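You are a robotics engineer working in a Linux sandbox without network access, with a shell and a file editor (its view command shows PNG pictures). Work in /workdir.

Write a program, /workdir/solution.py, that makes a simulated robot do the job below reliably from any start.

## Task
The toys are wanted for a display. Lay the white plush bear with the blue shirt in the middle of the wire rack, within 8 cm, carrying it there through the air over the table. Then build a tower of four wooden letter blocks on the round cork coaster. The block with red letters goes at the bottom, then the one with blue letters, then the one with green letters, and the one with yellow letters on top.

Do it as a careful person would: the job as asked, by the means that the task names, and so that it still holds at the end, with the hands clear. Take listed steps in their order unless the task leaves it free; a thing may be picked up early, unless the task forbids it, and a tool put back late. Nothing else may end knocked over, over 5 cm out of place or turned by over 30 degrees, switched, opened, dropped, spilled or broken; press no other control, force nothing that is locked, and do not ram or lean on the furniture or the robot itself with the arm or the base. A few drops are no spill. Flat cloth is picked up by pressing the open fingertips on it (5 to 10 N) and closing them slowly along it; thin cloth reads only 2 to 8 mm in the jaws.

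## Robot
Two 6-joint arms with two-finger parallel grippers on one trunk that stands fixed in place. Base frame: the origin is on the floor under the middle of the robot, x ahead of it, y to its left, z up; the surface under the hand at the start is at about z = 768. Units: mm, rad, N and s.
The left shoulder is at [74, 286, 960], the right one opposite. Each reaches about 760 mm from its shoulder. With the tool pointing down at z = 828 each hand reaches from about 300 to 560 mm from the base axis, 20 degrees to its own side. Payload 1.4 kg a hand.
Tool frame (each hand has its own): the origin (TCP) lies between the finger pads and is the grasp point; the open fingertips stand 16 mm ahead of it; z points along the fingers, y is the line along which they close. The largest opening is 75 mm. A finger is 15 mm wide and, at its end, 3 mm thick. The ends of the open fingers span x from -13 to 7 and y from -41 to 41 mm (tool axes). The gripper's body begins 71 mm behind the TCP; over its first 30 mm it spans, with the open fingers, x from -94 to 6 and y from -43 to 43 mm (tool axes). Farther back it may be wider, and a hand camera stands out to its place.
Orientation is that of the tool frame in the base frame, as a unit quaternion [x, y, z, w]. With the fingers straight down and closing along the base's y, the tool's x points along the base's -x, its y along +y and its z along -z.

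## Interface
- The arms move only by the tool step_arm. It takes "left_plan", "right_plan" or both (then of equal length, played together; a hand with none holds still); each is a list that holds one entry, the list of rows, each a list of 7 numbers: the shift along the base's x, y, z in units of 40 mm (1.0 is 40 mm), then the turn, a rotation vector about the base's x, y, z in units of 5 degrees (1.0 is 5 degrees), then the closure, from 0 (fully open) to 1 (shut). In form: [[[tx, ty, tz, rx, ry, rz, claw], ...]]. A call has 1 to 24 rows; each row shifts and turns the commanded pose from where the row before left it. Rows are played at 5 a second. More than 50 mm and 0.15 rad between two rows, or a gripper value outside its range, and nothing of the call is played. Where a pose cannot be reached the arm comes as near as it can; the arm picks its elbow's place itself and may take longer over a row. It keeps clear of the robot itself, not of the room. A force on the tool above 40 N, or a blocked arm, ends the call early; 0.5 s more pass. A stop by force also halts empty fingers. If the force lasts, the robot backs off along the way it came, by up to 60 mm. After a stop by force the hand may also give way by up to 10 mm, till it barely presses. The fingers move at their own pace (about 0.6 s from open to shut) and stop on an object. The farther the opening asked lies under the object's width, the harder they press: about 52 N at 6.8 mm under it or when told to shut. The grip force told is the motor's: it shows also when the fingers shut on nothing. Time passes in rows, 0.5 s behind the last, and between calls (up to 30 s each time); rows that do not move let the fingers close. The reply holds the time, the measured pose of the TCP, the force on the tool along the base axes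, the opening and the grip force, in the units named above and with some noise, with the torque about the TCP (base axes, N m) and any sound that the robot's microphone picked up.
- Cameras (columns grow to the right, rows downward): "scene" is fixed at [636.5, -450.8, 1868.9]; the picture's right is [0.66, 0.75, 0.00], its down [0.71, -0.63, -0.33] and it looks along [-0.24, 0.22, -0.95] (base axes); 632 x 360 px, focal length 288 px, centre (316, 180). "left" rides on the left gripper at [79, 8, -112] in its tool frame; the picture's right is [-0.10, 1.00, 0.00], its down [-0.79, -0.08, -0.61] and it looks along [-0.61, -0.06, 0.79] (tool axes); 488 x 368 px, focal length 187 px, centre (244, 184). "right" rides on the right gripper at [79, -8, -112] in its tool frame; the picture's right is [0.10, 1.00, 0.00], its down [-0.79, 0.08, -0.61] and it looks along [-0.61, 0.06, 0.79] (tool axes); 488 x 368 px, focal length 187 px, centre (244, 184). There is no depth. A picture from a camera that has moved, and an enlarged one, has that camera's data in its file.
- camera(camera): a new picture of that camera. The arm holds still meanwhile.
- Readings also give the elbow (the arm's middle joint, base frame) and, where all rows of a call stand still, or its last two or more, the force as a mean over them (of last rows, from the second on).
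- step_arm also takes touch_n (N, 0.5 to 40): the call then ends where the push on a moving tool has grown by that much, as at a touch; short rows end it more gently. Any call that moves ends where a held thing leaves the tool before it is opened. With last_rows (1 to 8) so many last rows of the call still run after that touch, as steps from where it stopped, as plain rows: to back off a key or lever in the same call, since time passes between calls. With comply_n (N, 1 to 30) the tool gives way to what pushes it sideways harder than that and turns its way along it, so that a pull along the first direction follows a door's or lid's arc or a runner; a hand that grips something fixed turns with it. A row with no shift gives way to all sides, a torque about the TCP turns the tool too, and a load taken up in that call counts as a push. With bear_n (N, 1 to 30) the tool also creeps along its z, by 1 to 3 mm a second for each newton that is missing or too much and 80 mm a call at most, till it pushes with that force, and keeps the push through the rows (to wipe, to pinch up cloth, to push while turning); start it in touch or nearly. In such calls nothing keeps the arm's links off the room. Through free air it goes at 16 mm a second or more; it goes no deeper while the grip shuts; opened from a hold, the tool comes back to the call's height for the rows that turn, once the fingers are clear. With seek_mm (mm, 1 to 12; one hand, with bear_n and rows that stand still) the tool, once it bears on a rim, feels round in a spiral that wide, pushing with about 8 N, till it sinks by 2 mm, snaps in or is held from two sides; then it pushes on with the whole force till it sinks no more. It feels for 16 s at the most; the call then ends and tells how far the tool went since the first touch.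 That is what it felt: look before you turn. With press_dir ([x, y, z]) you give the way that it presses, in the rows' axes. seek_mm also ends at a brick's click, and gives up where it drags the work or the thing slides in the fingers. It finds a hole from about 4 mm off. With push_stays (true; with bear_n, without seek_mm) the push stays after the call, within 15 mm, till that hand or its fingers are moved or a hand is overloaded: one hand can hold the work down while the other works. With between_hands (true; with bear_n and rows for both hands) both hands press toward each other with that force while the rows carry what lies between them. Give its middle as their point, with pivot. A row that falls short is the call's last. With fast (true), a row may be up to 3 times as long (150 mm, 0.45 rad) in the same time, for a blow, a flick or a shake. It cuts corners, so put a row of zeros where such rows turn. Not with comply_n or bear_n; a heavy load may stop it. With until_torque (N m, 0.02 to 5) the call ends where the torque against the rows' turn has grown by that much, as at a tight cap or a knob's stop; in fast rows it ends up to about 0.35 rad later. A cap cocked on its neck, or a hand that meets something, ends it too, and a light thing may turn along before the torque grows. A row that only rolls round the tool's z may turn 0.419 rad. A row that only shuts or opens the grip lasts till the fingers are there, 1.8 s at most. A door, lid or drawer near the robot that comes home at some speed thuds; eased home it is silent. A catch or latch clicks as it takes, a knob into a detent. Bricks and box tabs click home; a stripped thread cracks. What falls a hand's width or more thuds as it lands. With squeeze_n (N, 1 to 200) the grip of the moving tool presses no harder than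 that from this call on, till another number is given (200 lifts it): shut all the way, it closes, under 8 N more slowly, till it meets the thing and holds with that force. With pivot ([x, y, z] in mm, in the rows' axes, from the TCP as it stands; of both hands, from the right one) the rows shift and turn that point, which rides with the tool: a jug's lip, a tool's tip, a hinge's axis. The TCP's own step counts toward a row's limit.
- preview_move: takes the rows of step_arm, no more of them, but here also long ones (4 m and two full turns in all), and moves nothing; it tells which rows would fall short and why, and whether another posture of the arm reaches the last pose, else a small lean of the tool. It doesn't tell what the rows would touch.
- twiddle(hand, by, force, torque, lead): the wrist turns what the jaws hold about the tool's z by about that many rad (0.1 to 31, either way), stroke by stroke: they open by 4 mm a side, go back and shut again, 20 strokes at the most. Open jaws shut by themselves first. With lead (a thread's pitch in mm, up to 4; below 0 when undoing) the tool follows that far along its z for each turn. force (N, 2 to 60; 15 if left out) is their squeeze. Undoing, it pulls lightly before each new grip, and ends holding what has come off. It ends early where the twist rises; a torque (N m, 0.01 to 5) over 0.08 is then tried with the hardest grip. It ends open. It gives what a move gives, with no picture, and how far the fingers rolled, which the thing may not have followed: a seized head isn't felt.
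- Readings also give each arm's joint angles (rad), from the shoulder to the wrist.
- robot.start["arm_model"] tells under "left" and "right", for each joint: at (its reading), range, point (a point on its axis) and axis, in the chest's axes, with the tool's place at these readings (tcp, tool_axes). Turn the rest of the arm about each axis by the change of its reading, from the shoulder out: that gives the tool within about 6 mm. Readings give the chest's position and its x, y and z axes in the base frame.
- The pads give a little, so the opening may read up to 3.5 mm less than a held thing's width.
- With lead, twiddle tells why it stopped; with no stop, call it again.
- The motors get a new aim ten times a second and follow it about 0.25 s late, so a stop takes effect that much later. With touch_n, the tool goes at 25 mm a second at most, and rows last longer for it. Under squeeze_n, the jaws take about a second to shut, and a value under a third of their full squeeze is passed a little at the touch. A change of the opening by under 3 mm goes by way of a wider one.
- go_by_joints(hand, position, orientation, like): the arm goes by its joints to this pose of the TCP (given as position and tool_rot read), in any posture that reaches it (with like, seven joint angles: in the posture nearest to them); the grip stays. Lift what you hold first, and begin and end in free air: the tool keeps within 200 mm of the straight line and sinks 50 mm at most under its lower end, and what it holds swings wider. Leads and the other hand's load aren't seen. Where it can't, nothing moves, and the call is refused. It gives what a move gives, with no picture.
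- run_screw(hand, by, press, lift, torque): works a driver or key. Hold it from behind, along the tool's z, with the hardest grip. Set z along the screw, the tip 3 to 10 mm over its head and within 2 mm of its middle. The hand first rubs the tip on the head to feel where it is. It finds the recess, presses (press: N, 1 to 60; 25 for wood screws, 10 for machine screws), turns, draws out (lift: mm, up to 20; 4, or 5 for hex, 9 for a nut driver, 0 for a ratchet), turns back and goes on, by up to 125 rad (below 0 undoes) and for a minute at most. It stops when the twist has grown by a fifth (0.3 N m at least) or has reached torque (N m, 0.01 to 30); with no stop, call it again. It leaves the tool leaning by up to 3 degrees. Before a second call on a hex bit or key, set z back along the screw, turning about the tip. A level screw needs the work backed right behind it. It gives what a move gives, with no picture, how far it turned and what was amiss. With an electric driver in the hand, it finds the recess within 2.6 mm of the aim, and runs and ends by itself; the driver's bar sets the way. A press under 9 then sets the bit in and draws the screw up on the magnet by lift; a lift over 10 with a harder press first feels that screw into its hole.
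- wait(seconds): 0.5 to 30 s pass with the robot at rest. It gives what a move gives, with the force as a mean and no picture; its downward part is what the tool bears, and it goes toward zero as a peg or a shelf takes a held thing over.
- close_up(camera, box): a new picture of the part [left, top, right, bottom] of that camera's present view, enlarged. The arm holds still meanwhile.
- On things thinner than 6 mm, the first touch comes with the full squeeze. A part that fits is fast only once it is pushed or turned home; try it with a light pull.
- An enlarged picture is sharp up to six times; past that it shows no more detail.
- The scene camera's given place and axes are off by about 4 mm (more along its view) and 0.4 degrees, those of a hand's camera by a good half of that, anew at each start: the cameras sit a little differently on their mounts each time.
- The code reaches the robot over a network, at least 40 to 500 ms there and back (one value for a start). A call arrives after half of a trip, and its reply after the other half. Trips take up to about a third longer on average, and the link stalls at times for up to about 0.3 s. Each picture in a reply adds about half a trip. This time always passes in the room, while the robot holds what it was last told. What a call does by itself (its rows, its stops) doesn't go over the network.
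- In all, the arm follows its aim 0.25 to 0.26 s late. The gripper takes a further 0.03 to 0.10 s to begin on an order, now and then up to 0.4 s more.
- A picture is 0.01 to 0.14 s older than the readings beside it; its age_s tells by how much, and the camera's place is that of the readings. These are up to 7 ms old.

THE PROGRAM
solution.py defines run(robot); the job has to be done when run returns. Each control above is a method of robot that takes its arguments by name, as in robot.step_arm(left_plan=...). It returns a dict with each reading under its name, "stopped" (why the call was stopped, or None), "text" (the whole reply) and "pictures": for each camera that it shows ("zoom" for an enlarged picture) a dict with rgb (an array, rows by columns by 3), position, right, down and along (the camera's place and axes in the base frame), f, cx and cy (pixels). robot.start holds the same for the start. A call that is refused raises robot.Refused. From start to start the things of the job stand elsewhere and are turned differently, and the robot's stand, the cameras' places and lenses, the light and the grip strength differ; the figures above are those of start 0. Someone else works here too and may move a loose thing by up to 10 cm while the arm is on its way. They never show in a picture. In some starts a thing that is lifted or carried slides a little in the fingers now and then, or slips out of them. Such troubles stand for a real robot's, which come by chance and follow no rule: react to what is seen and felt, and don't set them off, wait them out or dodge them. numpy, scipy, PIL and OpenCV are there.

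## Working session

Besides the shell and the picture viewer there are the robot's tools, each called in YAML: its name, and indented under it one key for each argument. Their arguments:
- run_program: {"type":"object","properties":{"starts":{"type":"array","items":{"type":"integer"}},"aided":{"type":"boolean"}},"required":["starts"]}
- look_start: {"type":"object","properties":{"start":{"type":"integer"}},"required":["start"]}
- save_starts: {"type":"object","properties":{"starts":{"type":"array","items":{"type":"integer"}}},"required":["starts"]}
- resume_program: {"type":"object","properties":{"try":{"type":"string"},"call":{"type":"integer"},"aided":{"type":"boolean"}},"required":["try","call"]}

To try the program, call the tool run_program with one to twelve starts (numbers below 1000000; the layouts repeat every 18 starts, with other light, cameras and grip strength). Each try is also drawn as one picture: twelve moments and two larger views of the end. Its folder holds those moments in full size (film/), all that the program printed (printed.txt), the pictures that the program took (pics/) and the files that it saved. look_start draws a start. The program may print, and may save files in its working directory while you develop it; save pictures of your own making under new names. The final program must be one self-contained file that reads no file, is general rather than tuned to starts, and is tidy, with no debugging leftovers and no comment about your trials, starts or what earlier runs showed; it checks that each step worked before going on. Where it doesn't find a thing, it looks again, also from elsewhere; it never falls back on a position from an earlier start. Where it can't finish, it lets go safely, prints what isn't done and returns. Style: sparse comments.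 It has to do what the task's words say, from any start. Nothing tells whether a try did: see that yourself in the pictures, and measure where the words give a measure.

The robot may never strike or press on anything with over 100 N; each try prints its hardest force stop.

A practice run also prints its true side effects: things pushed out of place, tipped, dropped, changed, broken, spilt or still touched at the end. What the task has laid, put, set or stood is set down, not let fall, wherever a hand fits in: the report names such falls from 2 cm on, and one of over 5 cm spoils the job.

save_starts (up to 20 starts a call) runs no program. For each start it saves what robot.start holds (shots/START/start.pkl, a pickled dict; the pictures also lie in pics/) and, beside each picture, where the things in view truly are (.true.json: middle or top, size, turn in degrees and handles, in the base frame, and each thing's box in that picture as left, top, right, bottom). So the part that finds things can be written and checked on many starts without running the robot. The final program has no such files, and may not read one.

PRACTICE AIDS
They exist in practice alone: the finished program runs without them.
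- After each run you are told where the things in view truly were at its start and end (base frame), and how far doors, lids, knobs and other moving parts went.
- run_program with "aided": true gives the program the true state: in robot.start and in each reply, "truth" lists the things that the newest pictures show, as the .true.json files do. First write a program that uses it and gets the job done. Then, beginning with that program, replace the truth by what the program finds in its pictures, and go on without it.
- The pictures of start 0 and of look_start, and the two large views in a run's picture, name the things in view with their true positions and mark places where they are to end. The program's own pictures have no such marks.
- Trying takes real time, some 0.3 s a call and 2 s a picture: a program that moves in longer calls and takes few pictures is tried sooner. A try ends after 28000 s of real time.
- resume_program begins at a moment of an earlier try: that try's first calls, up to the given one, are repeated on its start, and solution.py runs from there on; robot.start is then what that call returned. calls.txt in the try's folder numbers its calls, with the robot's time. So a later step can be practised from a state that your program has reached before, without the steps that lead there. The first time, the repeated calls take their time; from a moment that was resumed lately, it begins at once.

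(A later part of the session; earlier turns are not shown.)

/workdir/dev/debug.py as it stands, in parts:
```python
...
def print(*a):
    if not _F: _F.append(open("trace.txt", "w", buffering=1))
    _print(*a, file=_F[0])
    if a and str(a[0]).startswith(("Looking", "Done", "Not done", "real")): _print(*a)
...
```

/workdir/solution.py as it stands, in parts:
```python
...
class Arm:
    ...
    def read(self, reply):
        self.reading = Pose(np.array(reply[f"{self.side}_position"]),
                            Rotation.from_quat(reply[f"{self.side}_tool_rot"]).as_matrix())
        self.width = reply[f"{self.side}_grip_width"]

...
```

run_program:
  starts: [180,181,182,183,184,185,186,187,188,189,190,191]

```text
start 180: the program ran to its end; ended at 391 s after 195 calls; force stops 0; side effects: none; picture: runs/025_start180/film.png
truly, at the start (base frame, mm): plush toy middle [337.0, -253.0, 797.0]; wire rack top [386.0, -558.0, 778.0], turned -50.0 degrees; letter block middle [256.0, 40.0, 785.0], turned 109.0 degrees; coaster top [285.0, -70.0, 774.0], turned -36.0 degrees; letter block middle [471.0, -187.0, 785.0], turned 33.0 degrees; letter block middle [422.0, 109.0, 785.0], turned 51.0 degrees; letter block middle [416.0, 13.0, 785.0], turned 25.0 degrees; coaster middle [285.0, -70.0, 771.0], turned -36.0 degrees; wire rack middle [386.0, -558.0, 823.0], turned -51.0 degrees
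truly, at the end (base frame, mm): plush toy middle [380.0, -544.0, 807.0]; wire rack top [386.0, -558.0, 778.0], turned -50.0 degrees; letter block middle [284.0, -70.0, 791.0], turned 121.0 degrees; coaster top [285.0, -70.0, 774.0], turned -36.0 degrees; letter block middle [282.0, -70.0, 825.0], turned 31.0 degrees; letter block middle [284.0, -71.0, 859.0], turned 32.0 degrees; letter block middle [284.0, -73.0, 893.0], turned 32.0 degrees; wire rack middle [386.0, -558.0, 823.0], turned -51.0 degrees
truly, parts that move: latch of network plug A turns from 0 (shut) to 4 (open) degrees: -0 at the start, -0 to -0 on the way, -0 at the end
Done: the bear lies in the rack and the tower stands on the coaster.

start 181: the program ran to its end; ended at 309 s after 198 calls; force stops 0; side effects: none; picture: runs/025_start181/film.png
truly, at the start (base frame, mm): plush toy middle [387.0, -203.0, 797.0]; wire rack top [518.0, -499.0, 778.0], turned -172.0 degrees; letter block middle [391.0, 226.0, 785.0], turned -156.0 degrees; coaster top [369.0, -32.0, 774.0], turned -31.0 degrees; letter block middle [497.0, -93.0, 785.0], turned 8.0 degrees; letter block middle [506.0, 116.0, 785.0], turned 76.0 degrees; letter block middle [543.0, -9.0, 785.0], turned 163.0 degrees; coaster middle [369.0, -32.0, 771.0], turned -31.0 degrees; wire rack middle [518.0, -499.0, 823.0], turned -173.0 degrees
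truly, at the end (base frame, mm): plush toy middle [520.0, -484.0, 805.0]; letter block middle [368.0, -32.0, 791.0], turned 133.0 degrees; coaster top [369.0, -32.0, 774.0], turned -31.0 degrees; letter block middle [370.0, -32.0, 825.0], turned 43.0 degrees; letter block middle [369.0, -33.0, 859.0], turned 43.0 degrees; letter block middle [368.0, -34.0, 893.0], turned 133.0 degrees
truly, parts that move: latch of network plug A turns from 0 (shut) to 4 (open) degrees: -0 at the start, -0 to -0 on the way, -0 at the end
Done: the bear lies in the rack and the tower stands on the coaster.

start 182: the program ran to its end; ended at 372 s after 237 calls; force stops 0; side effects: none; picture: runs/025_start182/film.png
truly, at the start (base frame, mm): plush toy middle [337.0, -203.0, 797.0]; wire rack top [453.0, -496.0, 778.0], turned -117.0 degrees; letter block middle [328.0, 166.0, 785.0], turned -42.0 degrees; coaster top [300.0, -45.0, 774.0], turned -169.0 degrees; letter block middle [431.0, -80.0, 785.0], turned 160.0 degrees; letter block middle [457.0, 224.0, 785.0], turned 42.0 degrees; letter block middle [485.0, 38.0, 785.0], turned -67.0 degrees; coaster middle [300.0, -45.0, 771.0], turned -169.0 degrees; wire rack middle [453.0, -496.0, 823.0], turned -118.0 degrees
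truly, at the end (base frame, mm): plush toy middle [449.0, -467.0, 803.0]; wire rack top [453.0, -496.0, 778.0], turned -117.0 degrees; letter block middle [301.0, -44.0, 791.0], turned -54.0 degrees; coaster top [300.0, -45.0, 774.0], turned -169.0 degrees; letter block middle [301.0, -44.0, 825.0], turned 125.0 degrees; letter block middle [301.0, -44.0, 859.0], turned -54.0 degrees; letter block middle [301.0, -45.0, 893.0], turned -54.0 degrees; wire rack middle [453.0, -496.0, 823.0], turned -118.0 degrees
truly, parts that move: latch of network plug A turns from 0 (shut) to 4 (open) degrees: -0 at the start, -0 to -0 on the way, -0 at the end
Looking again: the blue block has moved.
Looking again: the green block has moved.
Done: the bear lies in the rack and the tower stands on the coaster.

start 183: the program ran to its end; ended at 412 s after 210 calls; force stops 0; side effects: none; picture: runs/025_start183/film.png
truly, at the start (base frame, mm): plush toy middle [337.0, -253.0, 797.0]; wire rack top [399.0, -613.0, 778.0], turned 91.0 degrees; letter block middle [257.0, 33.0, 785.0], turned 51.0 degrees; coaster top [336.0, -115.0, 774.0], turned 2.0 degrees; letter block middle [481.0, -187.0, 785.0], turned -4.0 degrees; letter block middle [414.0, -25.0, 785.0], turned -2.0 degrees; letter block middle [492.0, -90.0, 785.0], turned -15.0 degrees; coaster middle [336.0, -115.0, 771.0], turned 2.0 degrees; wire rack middle [399.0, -613.0, 823.0], turned 90.0 degrees
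truly, at the end (base frame, mm): plush toy middle [408.0, -601.0, 804.0]; letter block middle [337.0, -114.0, 791.0], turned 35.0 degrees; coaster top [336.0, -115.0, 774.0], turned 2.0 degrees; letter block middle [337.0, -113.0, 825.0], turned 34.0 degrees; letter block middle [338.0, -114.0, 859.0], turned -56.0 degrees; letter block middle [339.0, -113.0, 893.0], turned -56.0 degrees; wire rack middle [399.0, -613.0, 823.0], turned 90.0 degrees
truly, parts that move: latch of network plug A turns from 0 (shut) to 4 (open) degrees: -0 at the start, -0 to -0 on the way, -0 at the end
Done: the bear lies in the rack and the tower stands on the coaster.

start 184: the program ran to its end; ended at 320 s after 187 calls; force stops 0; side effects: none; picture: runs/025_start184/film.png
truly, at the start (base frame, mm): plush toy middle [337.0, -253.0, 797.0]; wire rack top [399.0, -571.0, 778.0], turned 52.0 degrees; letter block middle [299.0, 99.0, 785.0], turned -127.0 degrees; coaster top [309.0, -63.0, 774.0], turned -143.0 degrees; letter block middle [493.0, -183.0, 785.0], turned 144.0 degrees; letter block middle [395.0, 64.0, 785.0], turned 127.0 degrees; letter block middle [486.0, -77.0, 785.0], turned 61.0 degrees; coaster middle [309.0, -63.0, 771.0], turned -143.0 degrees; wire rack middle [399.0, -571.0, 823.0], turned 51.0 degrees
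truly, at the end (base frame, mm): plush toy middle [400.0, -551.0, 805.0]; wire rack top [399.0, -571.0, 778.0], turned 52.0 degrees; letter block middle [307.0, -65.0, 791.0], turned -145.0 degrees; coaster top [309.0, -63.0, 774.0], turned -143.0 degrees; letter block middle [308.0, -63.0, 825.0], turned 125.0 degrees; letter block middle [307.0, -62.0, 859.0], turned 125.0 degrees; letter block middle [306.0, -60.0, 893.0], turned 35.0 degrees; wire rack middle [399.0, -571.0, 823.0], turned 51.0 degrees
Done: the bear lies in the rack and the tower stands on the coaster.

start 185: the program ran to its end; ended at 338 s after 202 calls; force stops 0; side effects: none; picture: runs/025_start185/film.png
truly, at the start (base frame, mm): plush toy middle [287.0, -203.0, 797.0]; wire rack top [407.0, -500.0, 778.0], turned -40.0 degrees; letter block middle [208.0, 109.0, 785.0], turned 27.0 degrees; coaster top [243.0, -34.0, 774.0], turned -146.0 degrees; letter block middle [361.0, -63.0, 785.0], turned 1.0 degrees; letter block middle [341.0, 204.0, 785.0], turned 123.0 degrees; letter block middle [389.0, 27.0, 785.0], turned 140.0 degrees; coaster middle [243.0, -34.0, 771.0], turned -146.0 degrees; wire rack middle [407.0, -500.0, 823.0], turned -42.0 degrees; network plug A middle [711.0, -57.0, 774.0], turned 110.0 degrees
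truly, at the end (base frame, mm): plush toy middle [406.0, -464.0, 804.0]; wire rack top [407.0, -500.0, 778.0], turned -40.0 degrees; letter block middle [243.0, -34.0, 791.0], turned 30.0 degrees; coaster top [243.0, -34.0, 774.0], turned -146.0 degrees; letter block middle [244.0, -34.0, 825.0], turned -61.0 degrees; letter block middle [244.0, -34.0, 859.0], turned 119.0 degrees; letter block middle [245.0, -34.0, 893.0], turned 120.0 degrees; wire rack middle [407.0, -500.0, 823.0], turned -42.0 degrees
Done: the bear lies in the rack and the tower stands on the coaster.

start 186: the program ran to its end; ended at 353 s after 225 calls; force stops 0; side effects: none; picture: runs/025_start186/film.png
truly, at the start (base frame, mm): plush toy middle [337.0, -203.0, 797.0]; wire rack top [451.0, -509.0, 778.0], turned 60.0 degrees; letter block middle [290.0, 107.0, 785.0], turned -36.0 degrees; coaster top [287.0, -37.0, 774.0], turned 65.0 degrees; letter block middle [463.0, -111.0, 785.0], turned 142.0 degrees; letter block middle [333.0, 175.0, 785.0], turned 151.0 degrees; letter block middle [445.0, -18.0, 785.0], turned 62.0 degrees; coaster middle [287.0, -37.0, 771.0], turned 65.0 degrees; wire rack middle [451.0, -509.0, 823.0], turned 59.0 degrees
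truly, at the end (base frame, mm): plush toy middle [444.0, -487.0, 803.0]; letter block middle [289.0, -40.0, 791.0], turned 35.0 degrees; coaster top [287.0, -37.0, 774.0], turned 65.0 degrees; letter block middle [289.0, -39.0, 825.0], turned 125.0 degrees; letter block middle [290.0, -38.0, 859.0], turned 125.0 degrees; letter block middle [291.0, -38.0, 893.0], turned 35.0 degrees; wire rack middle [451.0, -509.0, 823.0], turned 59.0 degrees
Looking again: the blue block has moved.
Done: the bear lies in the rack and the tower stands on the coaster.

start 187: the program ran to its end; ended at 300 s after 193 calls; force stops 0; side effects: none; picture: runs/025_start187/film.png
truly, at the start (base frame, mm): plush toy middle [387.0, -203.0, 797.0]; wire rack top [441.0, -510.0, 778.0], turned -142.0 degrees; letter block middle [334.0, 159.0, 785.0], turned 166.0 degrees; coaster top [367.0, -47.0, 774.0], turned -71.0 degrees; letter block middle [515.0, -134.0, 785.0], turned 40.0 degrees; letter block middle [462.0, 102.0, 785.0], turned 120.0 degrees; letter block middle [489.0, 23.0, 785.0], turned 173.0 degrees; coaster middle [367.0, -47.0, 771.0], turned -71.0 degrees; wire rack middle [441.0, -510.0, 823.0], turned -143.0 degrees
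truly, at the end (base frame, mm): plush toy middle [444.0, -491.0, 804.0]; wire rack top [441.0, -510.0, 778.0], turned -142.0 degrees; letter block middle [368.0, -51.0, 791.0], turned 130.0 degrees; coaster top [367.0, -47.0, 774.0], turned -71.0 degrees; letter block middle [368.0, -50.0, 825.0], turned 40.0 degrees; letter block middle [368.0, -50.0, 859.0], turned 131.0 degrees; letter block middle [369.0, -50.0, 893.0], turned 131.0 degrees; wire rack middle [441.0, -510.0, 823.0], turned -143.0 degrees
truly, parts that move: latch of network plug A turns from 0 (shut) to 4 (open) degrees: -0 at the start, -0 to -0 on the way, -0 at the end
Done: the bear lies in the rack and the tower stands on the coaster.

start 188: the program ran to its end; ended at 307 s after 204 calls; force stops 0; side effects: none; picture: runs/025_start188/film.png
truly, at the start (base frame, mm): plush toy middle [337.0, -203.0, 797.0]; wire rack top [418.0, -591.0, 778.0], turned 178.0 degrees; letter block middle [270.0, 115.0, 785.0], turned 7.0 degrees; coaster top [280.0, -41.0, 774.0], turned 114.0 degrees; letter block middle [482.0, -52.0, 785.0], turned 50.0 degrees; letter block middle [334.0, 104.0, 785.0], turned -177.0 degrees; letter block middle [475.0, 21.0, 785.0], turned 117.0 degrees; coaster middle [280.0, -41.0, 771.0], turned 114.0 degrees; wire rack middle [418.0, -591.0, 823.0], turned 176.0 degrees
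truly, at the end (base frame, mm): plush toy middle [424.0, -570.0, 804.0]; wire rack top [418.0, -591.0, 778.0], turned 178.0 degrees; letter block middle [281.0, -41.0, 791.0], turned -58.0 degrees; coaster top [280.0, -41.0, 774.0], turned 114.0 degrees; letter block middle [281.0, -41.0, 825.0], turned 122.0 degrees; letter block middle [281.0, -41.0, 859.0], turned 122.0 degrees; letter block middle [282.0, -42.0, 893.0], turned 122.0 degrees; wire rack middle [418.0, -591.0, 823.0], turned 176.0 degrees
Done: the bear lies in the rack and the tower stands on the coaster.

start 189: the program ran to its end; ended at 351 s after 205 calls; force stops 0; side effects: none; picture: runs/025_start189/film.png
truly, at the start (base frame, mm): plush toy middle [337.0, -253.0, 797.0]; wire rack top [398.0, -540.0, 778.0], turned 80.0 degrees; letter block middle [373.0, 196.0, 785.0], turned -17.0 degrees; coaster top [314.0, -16.0, 774.0], turned 103.0 degrees; letter block middle [424.0, -142.0, 785.0], turned 39.0 degrees; letter block middle [434.0, 116.0, 785.0], turned 35.0 degrees; letter block middle [454.0, 38.0, 785.0], turned 81.0 degrees; coaster middle [314.0, -16.0, 771.0], turned 103.0 degrees; wire rack middle [398.0, -540.0, 823.0], turned 79.0 degrees
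truly, at the end (base frame, mm): plush toy middle [392.0, -534.0, 807.0]; wire rack top [398.0, -540.0, 778.0], turned 80.0 degrees; letter block middle [315.0, -16.0, 791.0], turned -53.0 degrees; coaster top [314.0, -16.0, 774.0], turned 103.0 degrees; letter block middle [317.0, -15.0, 825.0], turned 37.0 degrees; letter block middle [317.0, -16.0, 859.0], turned 37.0 degrees; letter block middle [317.0, -16.0, 893.0], turned 37.0 degrees; wire rack middle [398.0, -540.0, 823.0], turned 79.0 degrees
Done: the bear lies in the rack and the tower stands on the coaster.

start 190: the program ran to its end; ended at 321 s after 198 calls; force stops 0; side effects: none; picture: runs/025_start190/film.png
truly, at the start (base frame, mm): plush toy middle [287.0, -253.0, 797.0]; wire rack top [456.0, -557.0, 778.0], turned 113.0 degrees; letter block middle [292.0, 75.0, 785.0], turned 90.0 degrees; coaster top [249.0, -84.0, 774.0], turned -37.0 degrees; letter block middle [422.0, -188.0, 785.0], turned -25.0 degrees; letter block middle [348.0, 82.0, 785.0], turned -2.0 degrees; letter block middle [406.0, -11.0, 785.0], turned 81.0 degrees; coaster middle [249.0, -84.0, 771.0], turned -37.0 degrees; wire rack middle [456.0, -557.0, 823.0], turned 111.0 degrees
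truly, at the end (base frame, mm): plush toy middle [469.0, -558.0, 805.0]; wire rack top [456.0, -557.0, 778.0], turned 113.0 degrees; letter block middle [250.0, -83.0, 791.0], turned 118.0 degrees; coaster top [249.0, -84.0, 774.0], turned -37.0 degrees; letter block middle [250.0, -83.0, 825.0], turned -62.0 degrees; letter block middle [251.0, -84.0, 859.0], turned -62.0 degrees; letter block middle [253.0, -83.0, 893.0], turned 28.0 degrees; wire rack middle [456.0, -557.0, 823.0], turned 111.0 degrees
Done: the bear lies in the rack and the tower stands on the coaster.

start 191: the program ran to its end; ended at 336 s after 209 calls; force stops 0; side effects: none; picture: runs/025_start191/film.png
truly, at the start (base frame, mm): plush toy middle [337.0, -253.0, 797.0]; wire rack top [373.0, -536.0, 778.0], turned 174.0 degrees; letter block middle [366.0, 129.0, 785.0], turned 99.0 degrees; coaster top [324.0, -110.0, 774.0], turned 8.0 degrees; letter block middle [448.0, -188.0, 785.0], turned 95.0 degrees; letter block middle [419.0, 49.0, 785.0], turned -127.0 degrees; letter block middle [494.0, 2.0, 785.0], turned 78.0 degrees; coaster middle [324.0, -110.0, 771.0], turned 8.0 degrees; wire rack middle [373.0, -536.0, 823.0], turned 173.0 degrees
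truly, at the end (base frame, mm): plush toy middle [374.0, -518.0, 805.0]; letter block middle [330.0, -111.0, 791.0], turned 122.0 degrees; coaster top [324.0, -110.0, 774.0], turned 8.0 degrees; letter block middle [328.0, -111.0, 825.0], turned 121.0 degrees; letter block middle [327.0, -113.0, 859.0], turned -148.0 degrees; letter block middle [329.0, -113.0, 893.0], turned 32.0 degrees; wire rack middle [373.0, -536.0, 823.0], turned 173.0 degrees
truly, parts that move: latch of network plug A turns from 0 (shut) to 4 (open) degrees: -0 at the start, -0 to -0 on the way, -0 at the end
Done: the bear lies in the rack and the tower stands on the coaster.
```

View /workdir/runs/025_start185/film.png

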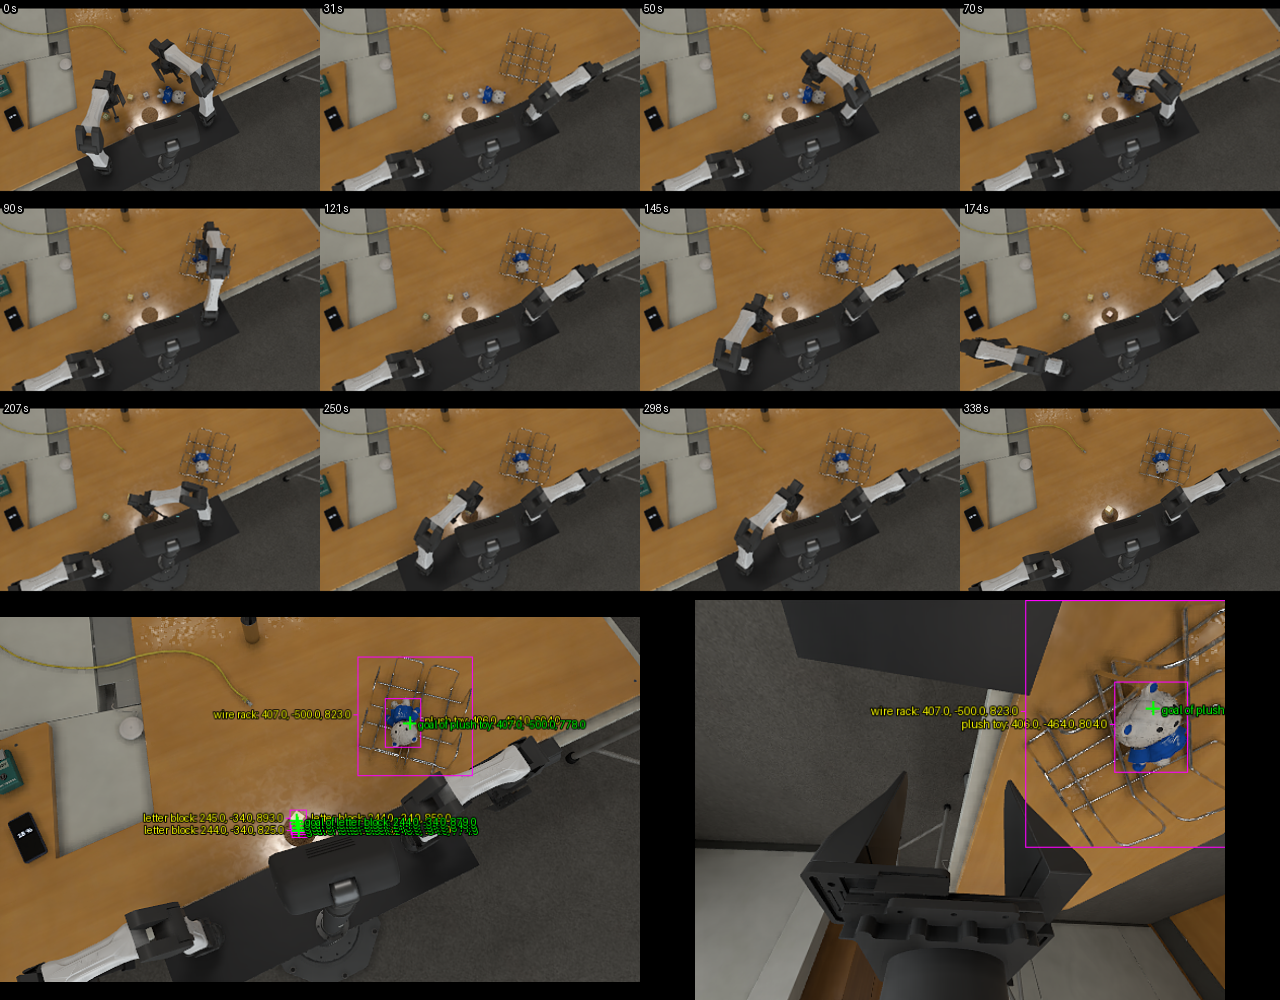

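run_program:
  starts: [192,193,194,195,196,197,40411,271829,314159,577216,707107,918273]

```text
start 192: the program ran to its end; ended at 385 s after 192 calls; force stops 0; side effects: none; picture: runs/026_start192/film.png
truly, at the start (base frame, mm): plush toy middle [337.0, -303.0, 797.0]; wire rack top [398.0, -647.0, 778.0], turned -17.0 degrees; letter block middle [296.0, 132.0, 785.0], turned -58.0 degrees; coaster top [305.0, -155.0, 774.0], turned 78.0 degrees; letter block middle [422.0, -134.0, 785.0], turned -146.0 degrees; letter block middle [422.0, 0.0, 785.0], turned -37.0 degrees; letter block middle [347.0, -52.0, 785.0], turned 80.0 degrees; coaster middle [305.0, -155.0, 771.0], turned 78.0 degrees; wire rack middle [398.0, -647.0, 823.0], turned -18.0 degrees
truly, at the end (base frame, mm): plush toy middle [406.0, -635.0, 805.0]; letter block middle [308.0, -159.0, 791.0], turned -61.0 degrees; coaster top [305.0, -155.0, 774.0], turned 78.0 degrees; letter block middle [308.0, -158.0, 825.0], turned -151.0 degrees; letter block middle [308.0, -157.0, 859.0], turned -60.0 degrees; letter block middle [310.0, -158.0, 893.0], turned 120.0 degrees; wire rack middle [398.0, -647.0, 823.0], turned -18.0 degrees
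Done: the bear lies in the rack and the tower stands on the coaster.

start 193: the program ran to its end; ended at 394 s after 213 calls; force stops 0; side effects: none; picture: runs/026_start193/film.png
truly, at the start (base frame, mm): plush toy middle [287.0, -303.0, 797.0]; wire rack top [312.0, -651.0, 778.0], turned 88.0 degrees; letter block middle [249.0, 54.0, 785.0], turned 94.0 degrees; coaster top [277.0, -125.0, 774.0], turned -78.0 degrees; letter block middle [389.0, -263.0, 785.0], turned -67.0 degrees; letter block middle [436.0, -32.0, 785.0], turned 33.0 degrees; letter block middle [371.0, -120.0, 785.0], turned -178.0 degrees; coaster middle [277.0, -125.0, 771.0], turned -78.0 degrees; wire rack middle [312.0, -651.0, 823.0], turned 87.0 degrees
truly, at the end (base frame, mm): plush toy middle [324.0, -634.0, 804.0]; wire rack top [312.0, -651.0, 778.0], turned 88.0 degrees; letter block middle [278.0, -124.0, 791.0], turned 117.0 degrees; coaster top [277.0, -125.0, 774.0], turned -78.0 degrees; letter block middle [277.0, -120.0, 825.0], turned -63.0 degrees; letter block middle [278.0, -120.0, 859.0], turned 27.0 degrees; letter block middle [279.0, -120.0, 893.0], turned 116.0 degrees; wire rack middle [312.0, -651.0, 823.0], turned 87.0 degrees
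Looking again: the yellow block has moved.
Done: the bear lies in the rack and the tower stands on the coaster.

start 194: the program ran to its end; ended at 368 s after 210 calls; force stops 0; side effects: none; picture: runs/026_start194/film.png
truly, at the start (base frame, mm): plush toy middle [287.0, -203.0, 797.0]; wire rack top [357.0, -556.0, 778.0], turned -29.0 degrees; letter block middle [263.0, 142.0, 785.0], turned -135.0 degrees; coaster top [260.0, 29.0, 774.0], turned -179.0 degrees; letter block middle [318.0, -98.0, 785.0], turned 84.0 degrees; letter block middle [366.0, 209.0, 785.0], turned -128.0 degrees; letter block middle [433.0, 72.0, 785.0], turned 67.0 degrees; coaster middle [260.0, 29.0, 771.0], turned -179.0 degrees; wire rack middle [357.0, -556.0, 823.0], turned -31.0 degrees; network plug A middle [711.0, -57.0, 774.0], turned 110.0 degrees
truly, at the end (base frame, mm): plush toy middle [356.0, -529.0, 806.0]; wire rack top [357.0, -556.0, 778.0], turned -29.0 degrees; letter block middle [262.0, 27.0, 791.0], turned -121.0 degrees; coaster top [260.0, 29.0, 774.0], turned -179.0 degrees; letter block middle [262.0, 29.0, 825.0], turned 149.0 degrees; letter block middle [261.0, 29.0, 859.0], turned -121.0 degrees; letter block middle [262.0, 27.0, 893.0], turned 59.0 degrees; wire rack middle [357.0, -556.0, 823.0], turned -31.0 degrees
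Done: the bear lies in the rack and the tower stands on the coaster.

start 195: the program ran to its end; ended at 337 s after 223 calls; force stops 0; side effects: none; picture: runs/026_start195/film.png
truly, at the start (base frame, mm): plush toy middle [337.0, -203.0, 797.0]; wire rack top [439.0, -546.0, 778.0], turned -49.0 degrees; letter block middle [306.0, 236.0, 785.0], turned -46.0 degrees; coaster top [342.0, -19.0, 774.0], turned -151.0 degrees; letter block middle [467.0, -39.0, 785.0], turned -128.0 degrees; letter block middle [404.0, 222.0, 785.0], turned 122.0 degrees; letter block middle [394.0, 104.0, 785.0], turned 55.0 degrees; coaster middle [342.0, -19.0, 771.0], turned -151.0 degrees
truly, at the end (base frame, mm): plush toy middle [446.0, -542.0, 807.0]; wire rack top [439.0, -546.0, 778.0], turned -49.0 degrees; letter block middle [345.0, -20.0, 791.0], turned -44.0 degrees; coaster top [342.0, -19.0, 774.0], turned -151.0 degrees; letter block middle [346.0, -19.0, 825.0], turned -134.0 degrees; letter block middle [347.0, -18.0, 859.0], turned 46.0 degrees; letter block middle [348.0, -19.0, 893.0], turned 46.0 degrees; wire rack middle [439.0, -546.0, 823.0], turned -50.0 degrees
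truly, parts that move: latch of network plug A turns from 0 (shut) to 4 (open) degrees: -0 at the start, -0 to -0 on the way, -0 at the end
Looking again: the yellow block has moved.
Done: the bear lies in the rack and the tower stands on the coaster.

start 196: the program ran to its end; ended at 414 s after 207 calls; force stops 0; side effects: none; picture: runs/026_start196/film.png
truly, at the start (base frame, mm): plush toy middle [337.0, -203.0, 797.0]; wire rack top [450.0, -536.0, 778.0], turned 47.0 degrees; letter block middle [393.0, 44.0, 785.0], turned 32.0 degrees; coaster top [276.0, -63.0, 774.0], turned 94.0 degrees; letter block middle [447.0, -111.0, 785.0], turned -90.0 degrees; letter block middle [467.0, 200.0, 785.0], turned -174.0 degrees; letter block middle [463.0, 6.0, 785.0], turned -49.0 degrees; coaster middle [276.0, -63.0, 771.0], turned 94.0 degrees
truly, at the end (base frame, mm): plush toy middle [456.0, -540.0, 804.0]; wire rack top [450.0, -536.0, 778.0], turned 47.0 degrees; letter block middle [276.0, -63.0, 791.0], turned 30.0 degrees; coaster top [276.0, -63.0, 774.0], turned 94.0 degrees; letter block middle [278.0, -67.0, 825.0], turned -59.0 degrees; letter block middle [278.0, -67.0, 859.0], turned 121.0 degrees; letter block middle [280.0, -67.0, 893.0], turned -59.0 degrees; wire rack middle [450.0, -536.0, 823.0], turned 46.0 degrees
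truly, parts that move: latch of network plug A turns from 0 (shut) to 4 (open) degrees: -0 at the start, -0 to -0 on the way, -0 at the end
Done: the bear lies in the rack and the tower stands on the coaster.

start 197: the program ran to its end; ended at 336 s after 181 calls; force stops 0; side effects: none; picture: runs/026_start197/film.png
truly, at the start (base frame, mm): plush toy middle [287.0, -203.0, 797.0]; wire rack top [434.0, -454.0, 778.0], turned 180.0 degrees; letter block middle [216.0, 198.0, 785.0], turned -104.0 degrees; coaster top [227.0, 82.0, 774.0], turned -172.0 degrees; letter block middle [394.0, -36.0, 785.0], turned 1.0 degrees; letter block middle [346.0, 145.0, 785.0], turned 69.0 degrees; letter block middle [318.0, 89.0, 785.0], turned -76.0 degrees; coaster middle [227.0, 82.0, 771.0], turned -172.0 degrees; wire rack middle [434.0, -454.0, 823.0], turned 179.0 degrees; network plug A middle [711.0, -57.0, 774.0], turned 110.0 degrees
truly, at the end (base frame, mm): plush toy middle [443.0, -439.0, 805.0]; letter block middle [226.0, 82.0, 791.0], turned -113.0 degrees; coaster top [227.0, 82.0, 774.0], turned -172.0 degrees; letter block middle [227.0, 81.0, 825.0], turned -23.0 degrees; letter block middle [228.0, 80.0, 859.0], turned 156.0 degrees; letter block middle [227.0, 79.0, 893.0], turned -114.0 degrees; wire rack middle [434.0, -454.0, 823.0], turned 179.0 degrees
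Done: the bear lies in the rack and the tower stands on the coaster.

start 40411: the program ran to its end; ended at 352 s after 197 calls; force stops 0; side effects: none; picture: runs/026_start40411/film.png
truly, at the start (base frame, mm): plush toy middle [387.0, -203.0, 797.0]; wire rack top [518.0, -499.0, 778.0], turned -172.0 degrees; letter block middle [391.0, 226.0, 785.0], turned -156.0 degrees; coaster top [369.0, -32.0, 774.0], turned -31.0 degrees; letter block middle [497.0, -93.0, 785.0], turned 8.0 degrees; letter block middle [506.0, 116.0, 785.0], turned 76.0 degrees; letter block middle [543.0, -9.0, 785.0], turned 163.0 degrees; coaster middle [369.0, -32.0, 771.0], turned -31.0 degrees
truly, at the end (base frame, mm): plush toy middle [518.0, -512.0, 806.0]; wire rack top [518.0, -499.0, 778.0], turned -172.0 degrees; letter block middle [373.0, -36.0, 791.0], turned 132.0 degrees; coaster top [369.0, -32.0, 774.0], turned -31.0 degrees; letter block middle [373.0, -36.0, 825.0], turned 43.0 degrees; letter block middle [374.0, -38.0, 859.0], turned 43.0 degrees; letter block middle [374.0, -38.0, 893.0], turned 133.0 degrees
truly, parts that move: latch of network plug A turns from 0 (shut) to 4 (open) degrees: -0 at the start, -0 to -0 on the way, -0 at the end
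Done: the bear lies in the rack and the tower stands on the coaster.

start 271829: the program ran to its end; ended at 348 s after 193 calls; force stops 0; side effects: none; picture: runs/026_start271829/film.png
truly, at the start (base frame, mm): plush toy middle [337.0, -253.0, 797.0]; wire rack top [373.0, -536.0, 778.0], turned 174.0 degrees; letter block middle [366.0, 129.0, 785.0], turned 99.0 degrees; coaster top [324.0, -110.0, 774.0], turned 8.0 degrees; letter block middle [448.0, -188.0, 785.0], turned 95.0 degrees; letter block middle [419.0, 49.0, 785.0], turned -127.0 degrees; letter block middle [494.0, 2.0, 785.0], turned 78.0 degrees; coaster middle [324.0, -110.0, 771.0], turned 8.0 degrees; wire rack middle [373.0, -536.0, 823.0], turned 173.0 degrees
truly, at the end (base frame, mm): plush toy middle [384.0, -488.0, 803.0]; wire rack top [373.0, -536.0, 778.0], turned 174.0 degrees; letter block middle [324.0, -112.0, 791.0], turned 121.0 degrees; coaster top [324.0, -110.0, 774.0], turned 8.0 degrees; letter block middle [324.0, -110.0, 825.0], turned 121.0 degrees; letter block middle [324.0, -110.0, 859.0], turned -149.0 degrees; letter block middle [324.0, -110.0, 893.0], turned 31.0 degrees; wire rack middle [373.0, -536.0, 823.0], turned 173.0 degrees
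truly, parts that move: latch of network plug A turns from 0 (shut) to 4 (open) degrees: -0 at the start, -0 to -0 on the way, -0 at the end
Done: the bear lies in the rack and the tower stands on the coaster.

start 314159: the program ran to its end; ended at 344 s after 202 calls; force stops 0; side effects: none; picture: runs/026_start314159/film.png
truly, at the start (base frame, mm): plush toy middle [287.0, -203.0, 797.0]; wire rack top [407.0, -500.0, 778.0], turned -40.0 degrees; letter block middle [208.0, 109.0, 785.0], turned 27.0 degrees; coaster top [243.0, -34.0, 774.0], turned -146.0 degrees; letter block middle [361.0, -63.0, 785.0], turned 1.0 degrees; letter block middle [341.0, 204.0, 785.0], turned 123.0 degrees; letter block middle [389.0, 27.0, 785.0], turned 140.0 degrees; coaster middle [243.0, -34.0, 771.0], turned -146.0 degrees; wire rack middle [407.0, -500.0, 823.0], turned -42.0 degrees; network plug A middle [711.0, -57.0, 774.0], turned 110.0 degrees
truly, at the end (base frame, mm): plush toy middle [405.0, -468.0, 804.0]; letter block middle [243.0, -34.0, 791.0], turned 29.0 degrees; coaster top [243.0, -34.0, 774.0], turned -146.0 degrees; letter block middle [244.0, -33.0, 825.0], turned -61.0 degrees; letter block middle [246.0, -33.0, 859.0], turned 119.0 degrees; letter block middle [247.0, -33.0, 893.0], turned 119.0 degrees; wire rack middle [407.0, -500.0, 823.0], turned -42.0 degrees
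Done: the bear lies in the rack and the tower stands on the coaster.

start 577216: the program ran to its end; ended at 375 s after 213 calls; force stops 0; side effects: none; picture: runs/026_start577216/film.png
truly, at the start (base frame, mm): plush toy middle [287.0, -253.0, 797.0]; wire rack top [456.0, -557.0, 778.0], turned 113.0 degrees; letter block middle [292.0, 75.0, 785.0], turned 90.0 degrees; coaster top [249.0, -84.0, 774.0], turned -37.0 degrees; letter block middle [422.0, -188.0, 785.0], turned -25.0 degrees; letter block middle [348.0, 82.0, 785.0], turned -2.0 degrees; letter block middle [406.0, -11.0, 785.0], turned 81.0 degrees; coaster middle [249.0, -84.0, 771.0], turned -37.0 degrees; wire rack middle [456.0, -557.0, 823.0], turned 111.0 degrees; network plug A middle [711.0, -107.0, 774.0], turned 110.0 degrees
truly, at the end (base frame, mm): plush toy middle [466.0, -536.0, 803.0]; letter block middle [252.0, -83.0, 791.0], turned -153.0 degrees; coaster top [249.0, -84.0, 774.0], turned -37.0 degrees; letter block middle [251.0, -81.0, 825.0], turned 28.0 degrees; letter block middle [252.0, -81.0, 859.0], turned -62.0 degrees; letter block middle [254.0, -80.0, 893.0], turned 28.0 degrees; wire rack middle [456.0, -557.0, 823.0], turned 111.0 degrees
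truly, parts that move: latch of network plug A turns from 0 (shut) to 4 (open) degrees: -0 at the start, -0 to -0 on the way, -0 at the end
Looking again: the red block has moved.
Done: the bear lies in the rack and the tower stands on the coaster.

start 707107: the program ran to its end; ended at 318 s after 203 calls; force stops 0; side effects: none; picture: runs/026_start707107/film.png
truly, at the start (base frame, mm): plush toy middle [287.0, -303.0, 797.0]; wire rack top [312.0, -651.0, 778.0], turned 88.0 degrees; letter block middle [249.0, 54.0, 785.0], turned 94.0 degrees; coaster top [277.0, -125.0, 774.0], turned -78.0 degrees; letter block middle [389.0, -263.0, 785.0], turned -67.0 degrees; letter block middle [436.0, -32.0, 785.0], turned 33.0 degrees; letter block middle [371.0, -120.0, 785.0], turned -178.0 degrees; coaster middle [277.0, -125.0, 771.0], turned -78.0 degrees; wire rack middle [312.0, -651.0, 823.0], turned 87.0 degrees
truly, at the end (base frame, mm): plush toy middle [327.0, -638.0, 804.0]; wire rack top [312.0, -651.0, 778.0], turned 88.0 degrees; letter block middle [278.0, -126.0, 791.0], turned 118.0 degrees; coaster top [277.0, -125.0, 774.0], turned -78.0 degrees; letter block middle [278.0, -125.0, 825.0], turned -62.0 degrees; letter block middle [279.0, -123.0, 859.0], turned 27.0 degrees; letter block middle [279.0, -121.0, 893.0], turned -152.0 degrees; wire rack middle [312.0, -651.0, 823.0], turned 87.0 degrees
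Done: the bear lies in the rack and the tower stands on the coaster.

start 918273: the program ran to its end; ended at 377 s after 230 calls; force stops 0; side effects: none; picture: runs/026_start918273/film.png
truly, at the start (base frame, mm): plush toy middle [337.0, -253.0, 797.0]; wire rack top [399.0, -613.0, 778.0], turned 91.0 degrees; letter block middle [257.0, 33.0, 785.0], turned 51.0 degrees; coaster top [336.0, -115.0, 774.0], turned 2.0 degrees; letter block middle [481.0, -187.0, 785.0], turned -4.0 degrees; letter block middle [414.0, -25.0, 785.0], turned -2.0 degrees; letter block middle [492.0, -90.0, 785.0], turned -15.0 degrees; coaster middle [336.0, -115.0, 771.0], turned 2.0 degrees; wire rack middle [399.0, -613.0, 823.0], turned 90.0 degrees
truly, at the end (base frame, mm): plush toy middle [408.0, -597.0, 804.0]; letter block middle [338.0, -116.0, 791.0], turned 33.0 degrees; coaster top [336.0, -115.0, 774.0], turned 2.0 degrees; letter block middle [337.0, -116.0, 825.0], turned 33.0 degrees; letter block middle [339.0, -115.0, 859.0], turned -57.0 degrees; letter block middle [340.0, -115.0, 893.0], turned -57.0 degrees; wire rack middle [399.0, -613.0, 823.0], turned 90.0 degrees
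truly, parts that move: latch of network plug A turns from 0 (shut) to 4 (open) degrees: -0 at the start, -0 to -0 on the way, -0 at the end
Looking again: the blue block has moved.
Done: the bear lies in the rack and the tower stands on the coaster.
```

```bash
cd /workdir && md5sum solution.py && cat > dev/t34.py <<'E'
import glob,json,re,cv2,numpy as np
tiles=[]
for d in sorted(glob.glob('runs/025_*')+glob.glob('runs/026_*')):
    F=sorted(glob.glob(d+'/pics/*_zoom.png'),key=lambda f:int(re.search(r'(\d+)_zoom',f)[1]))
    H=[f for f in F if json.load(open(f[:-4]+'.json'))['position'][2]<1400]
    im=cv2.resize(cv2.imread(H[-2]),(280,211),interpolation=cv2.INTER_AREA)
    cv2.putText(im,d.split('start')[1],(3,16),0,0.55,(255,255,255),2); tiles.append(im)
cv2.imwrite('tmp/m.png',np.vstack([np.hstack(tiles[i:i+6]) for i in range(0,24,6)]))
E
python3 dev/t34.py; cat runs/02[56]_*/printed.txt | sort | uniq -c; grep -l "has moved" runs/02[56]_*/printed.txt | wc -l
```

```text
151776681c4d50856a810dd3735862d1  solution.py
     24 Done: the bear lies in the rack and the tower stands on the coaster.
      3 Looking again: the blue block has moved.
      1 Looking again: the green block has moved.
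      1 Looking again: the red block has moved.
      2 Looking again: the yellow block has moved.
6
```

View /workdir/tmp/m.png

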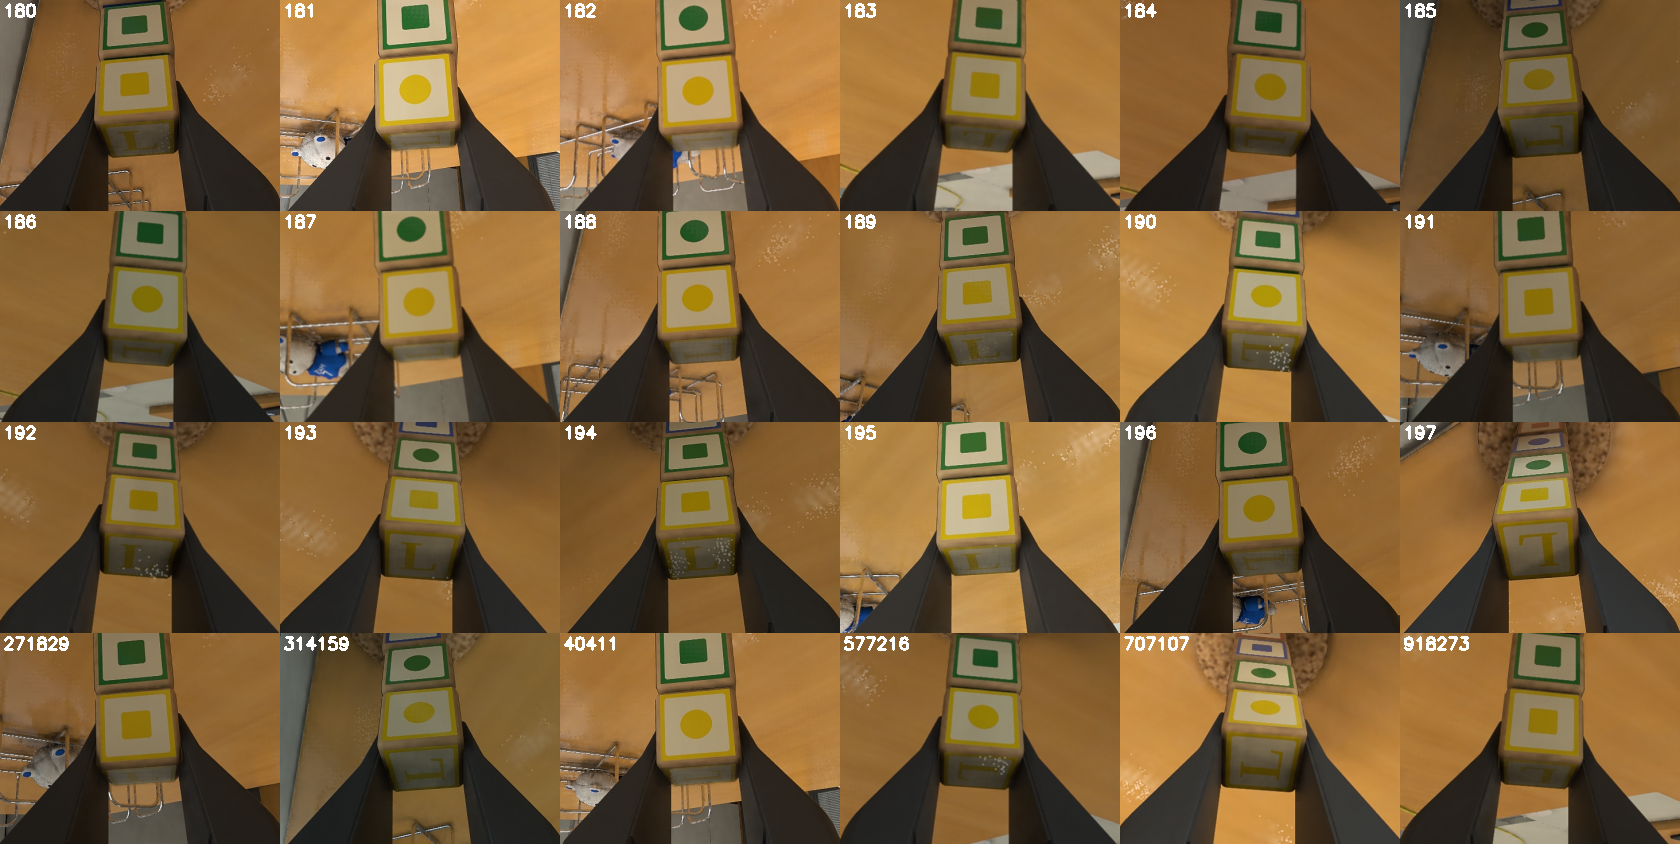

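```bash
cd /workdir && md5sum solution.py && python3 -c "import ast;ast.parse(open('solution.py').read());print('parses')" && wc -l solution.py && grep -nE "open\(|pickle|truth|imwrite|\.save\(|np\.load" solution.py | head
```

```text
151776681c4d50856a810dd3735862d1  solution.py
parses
1390 solution.py
```

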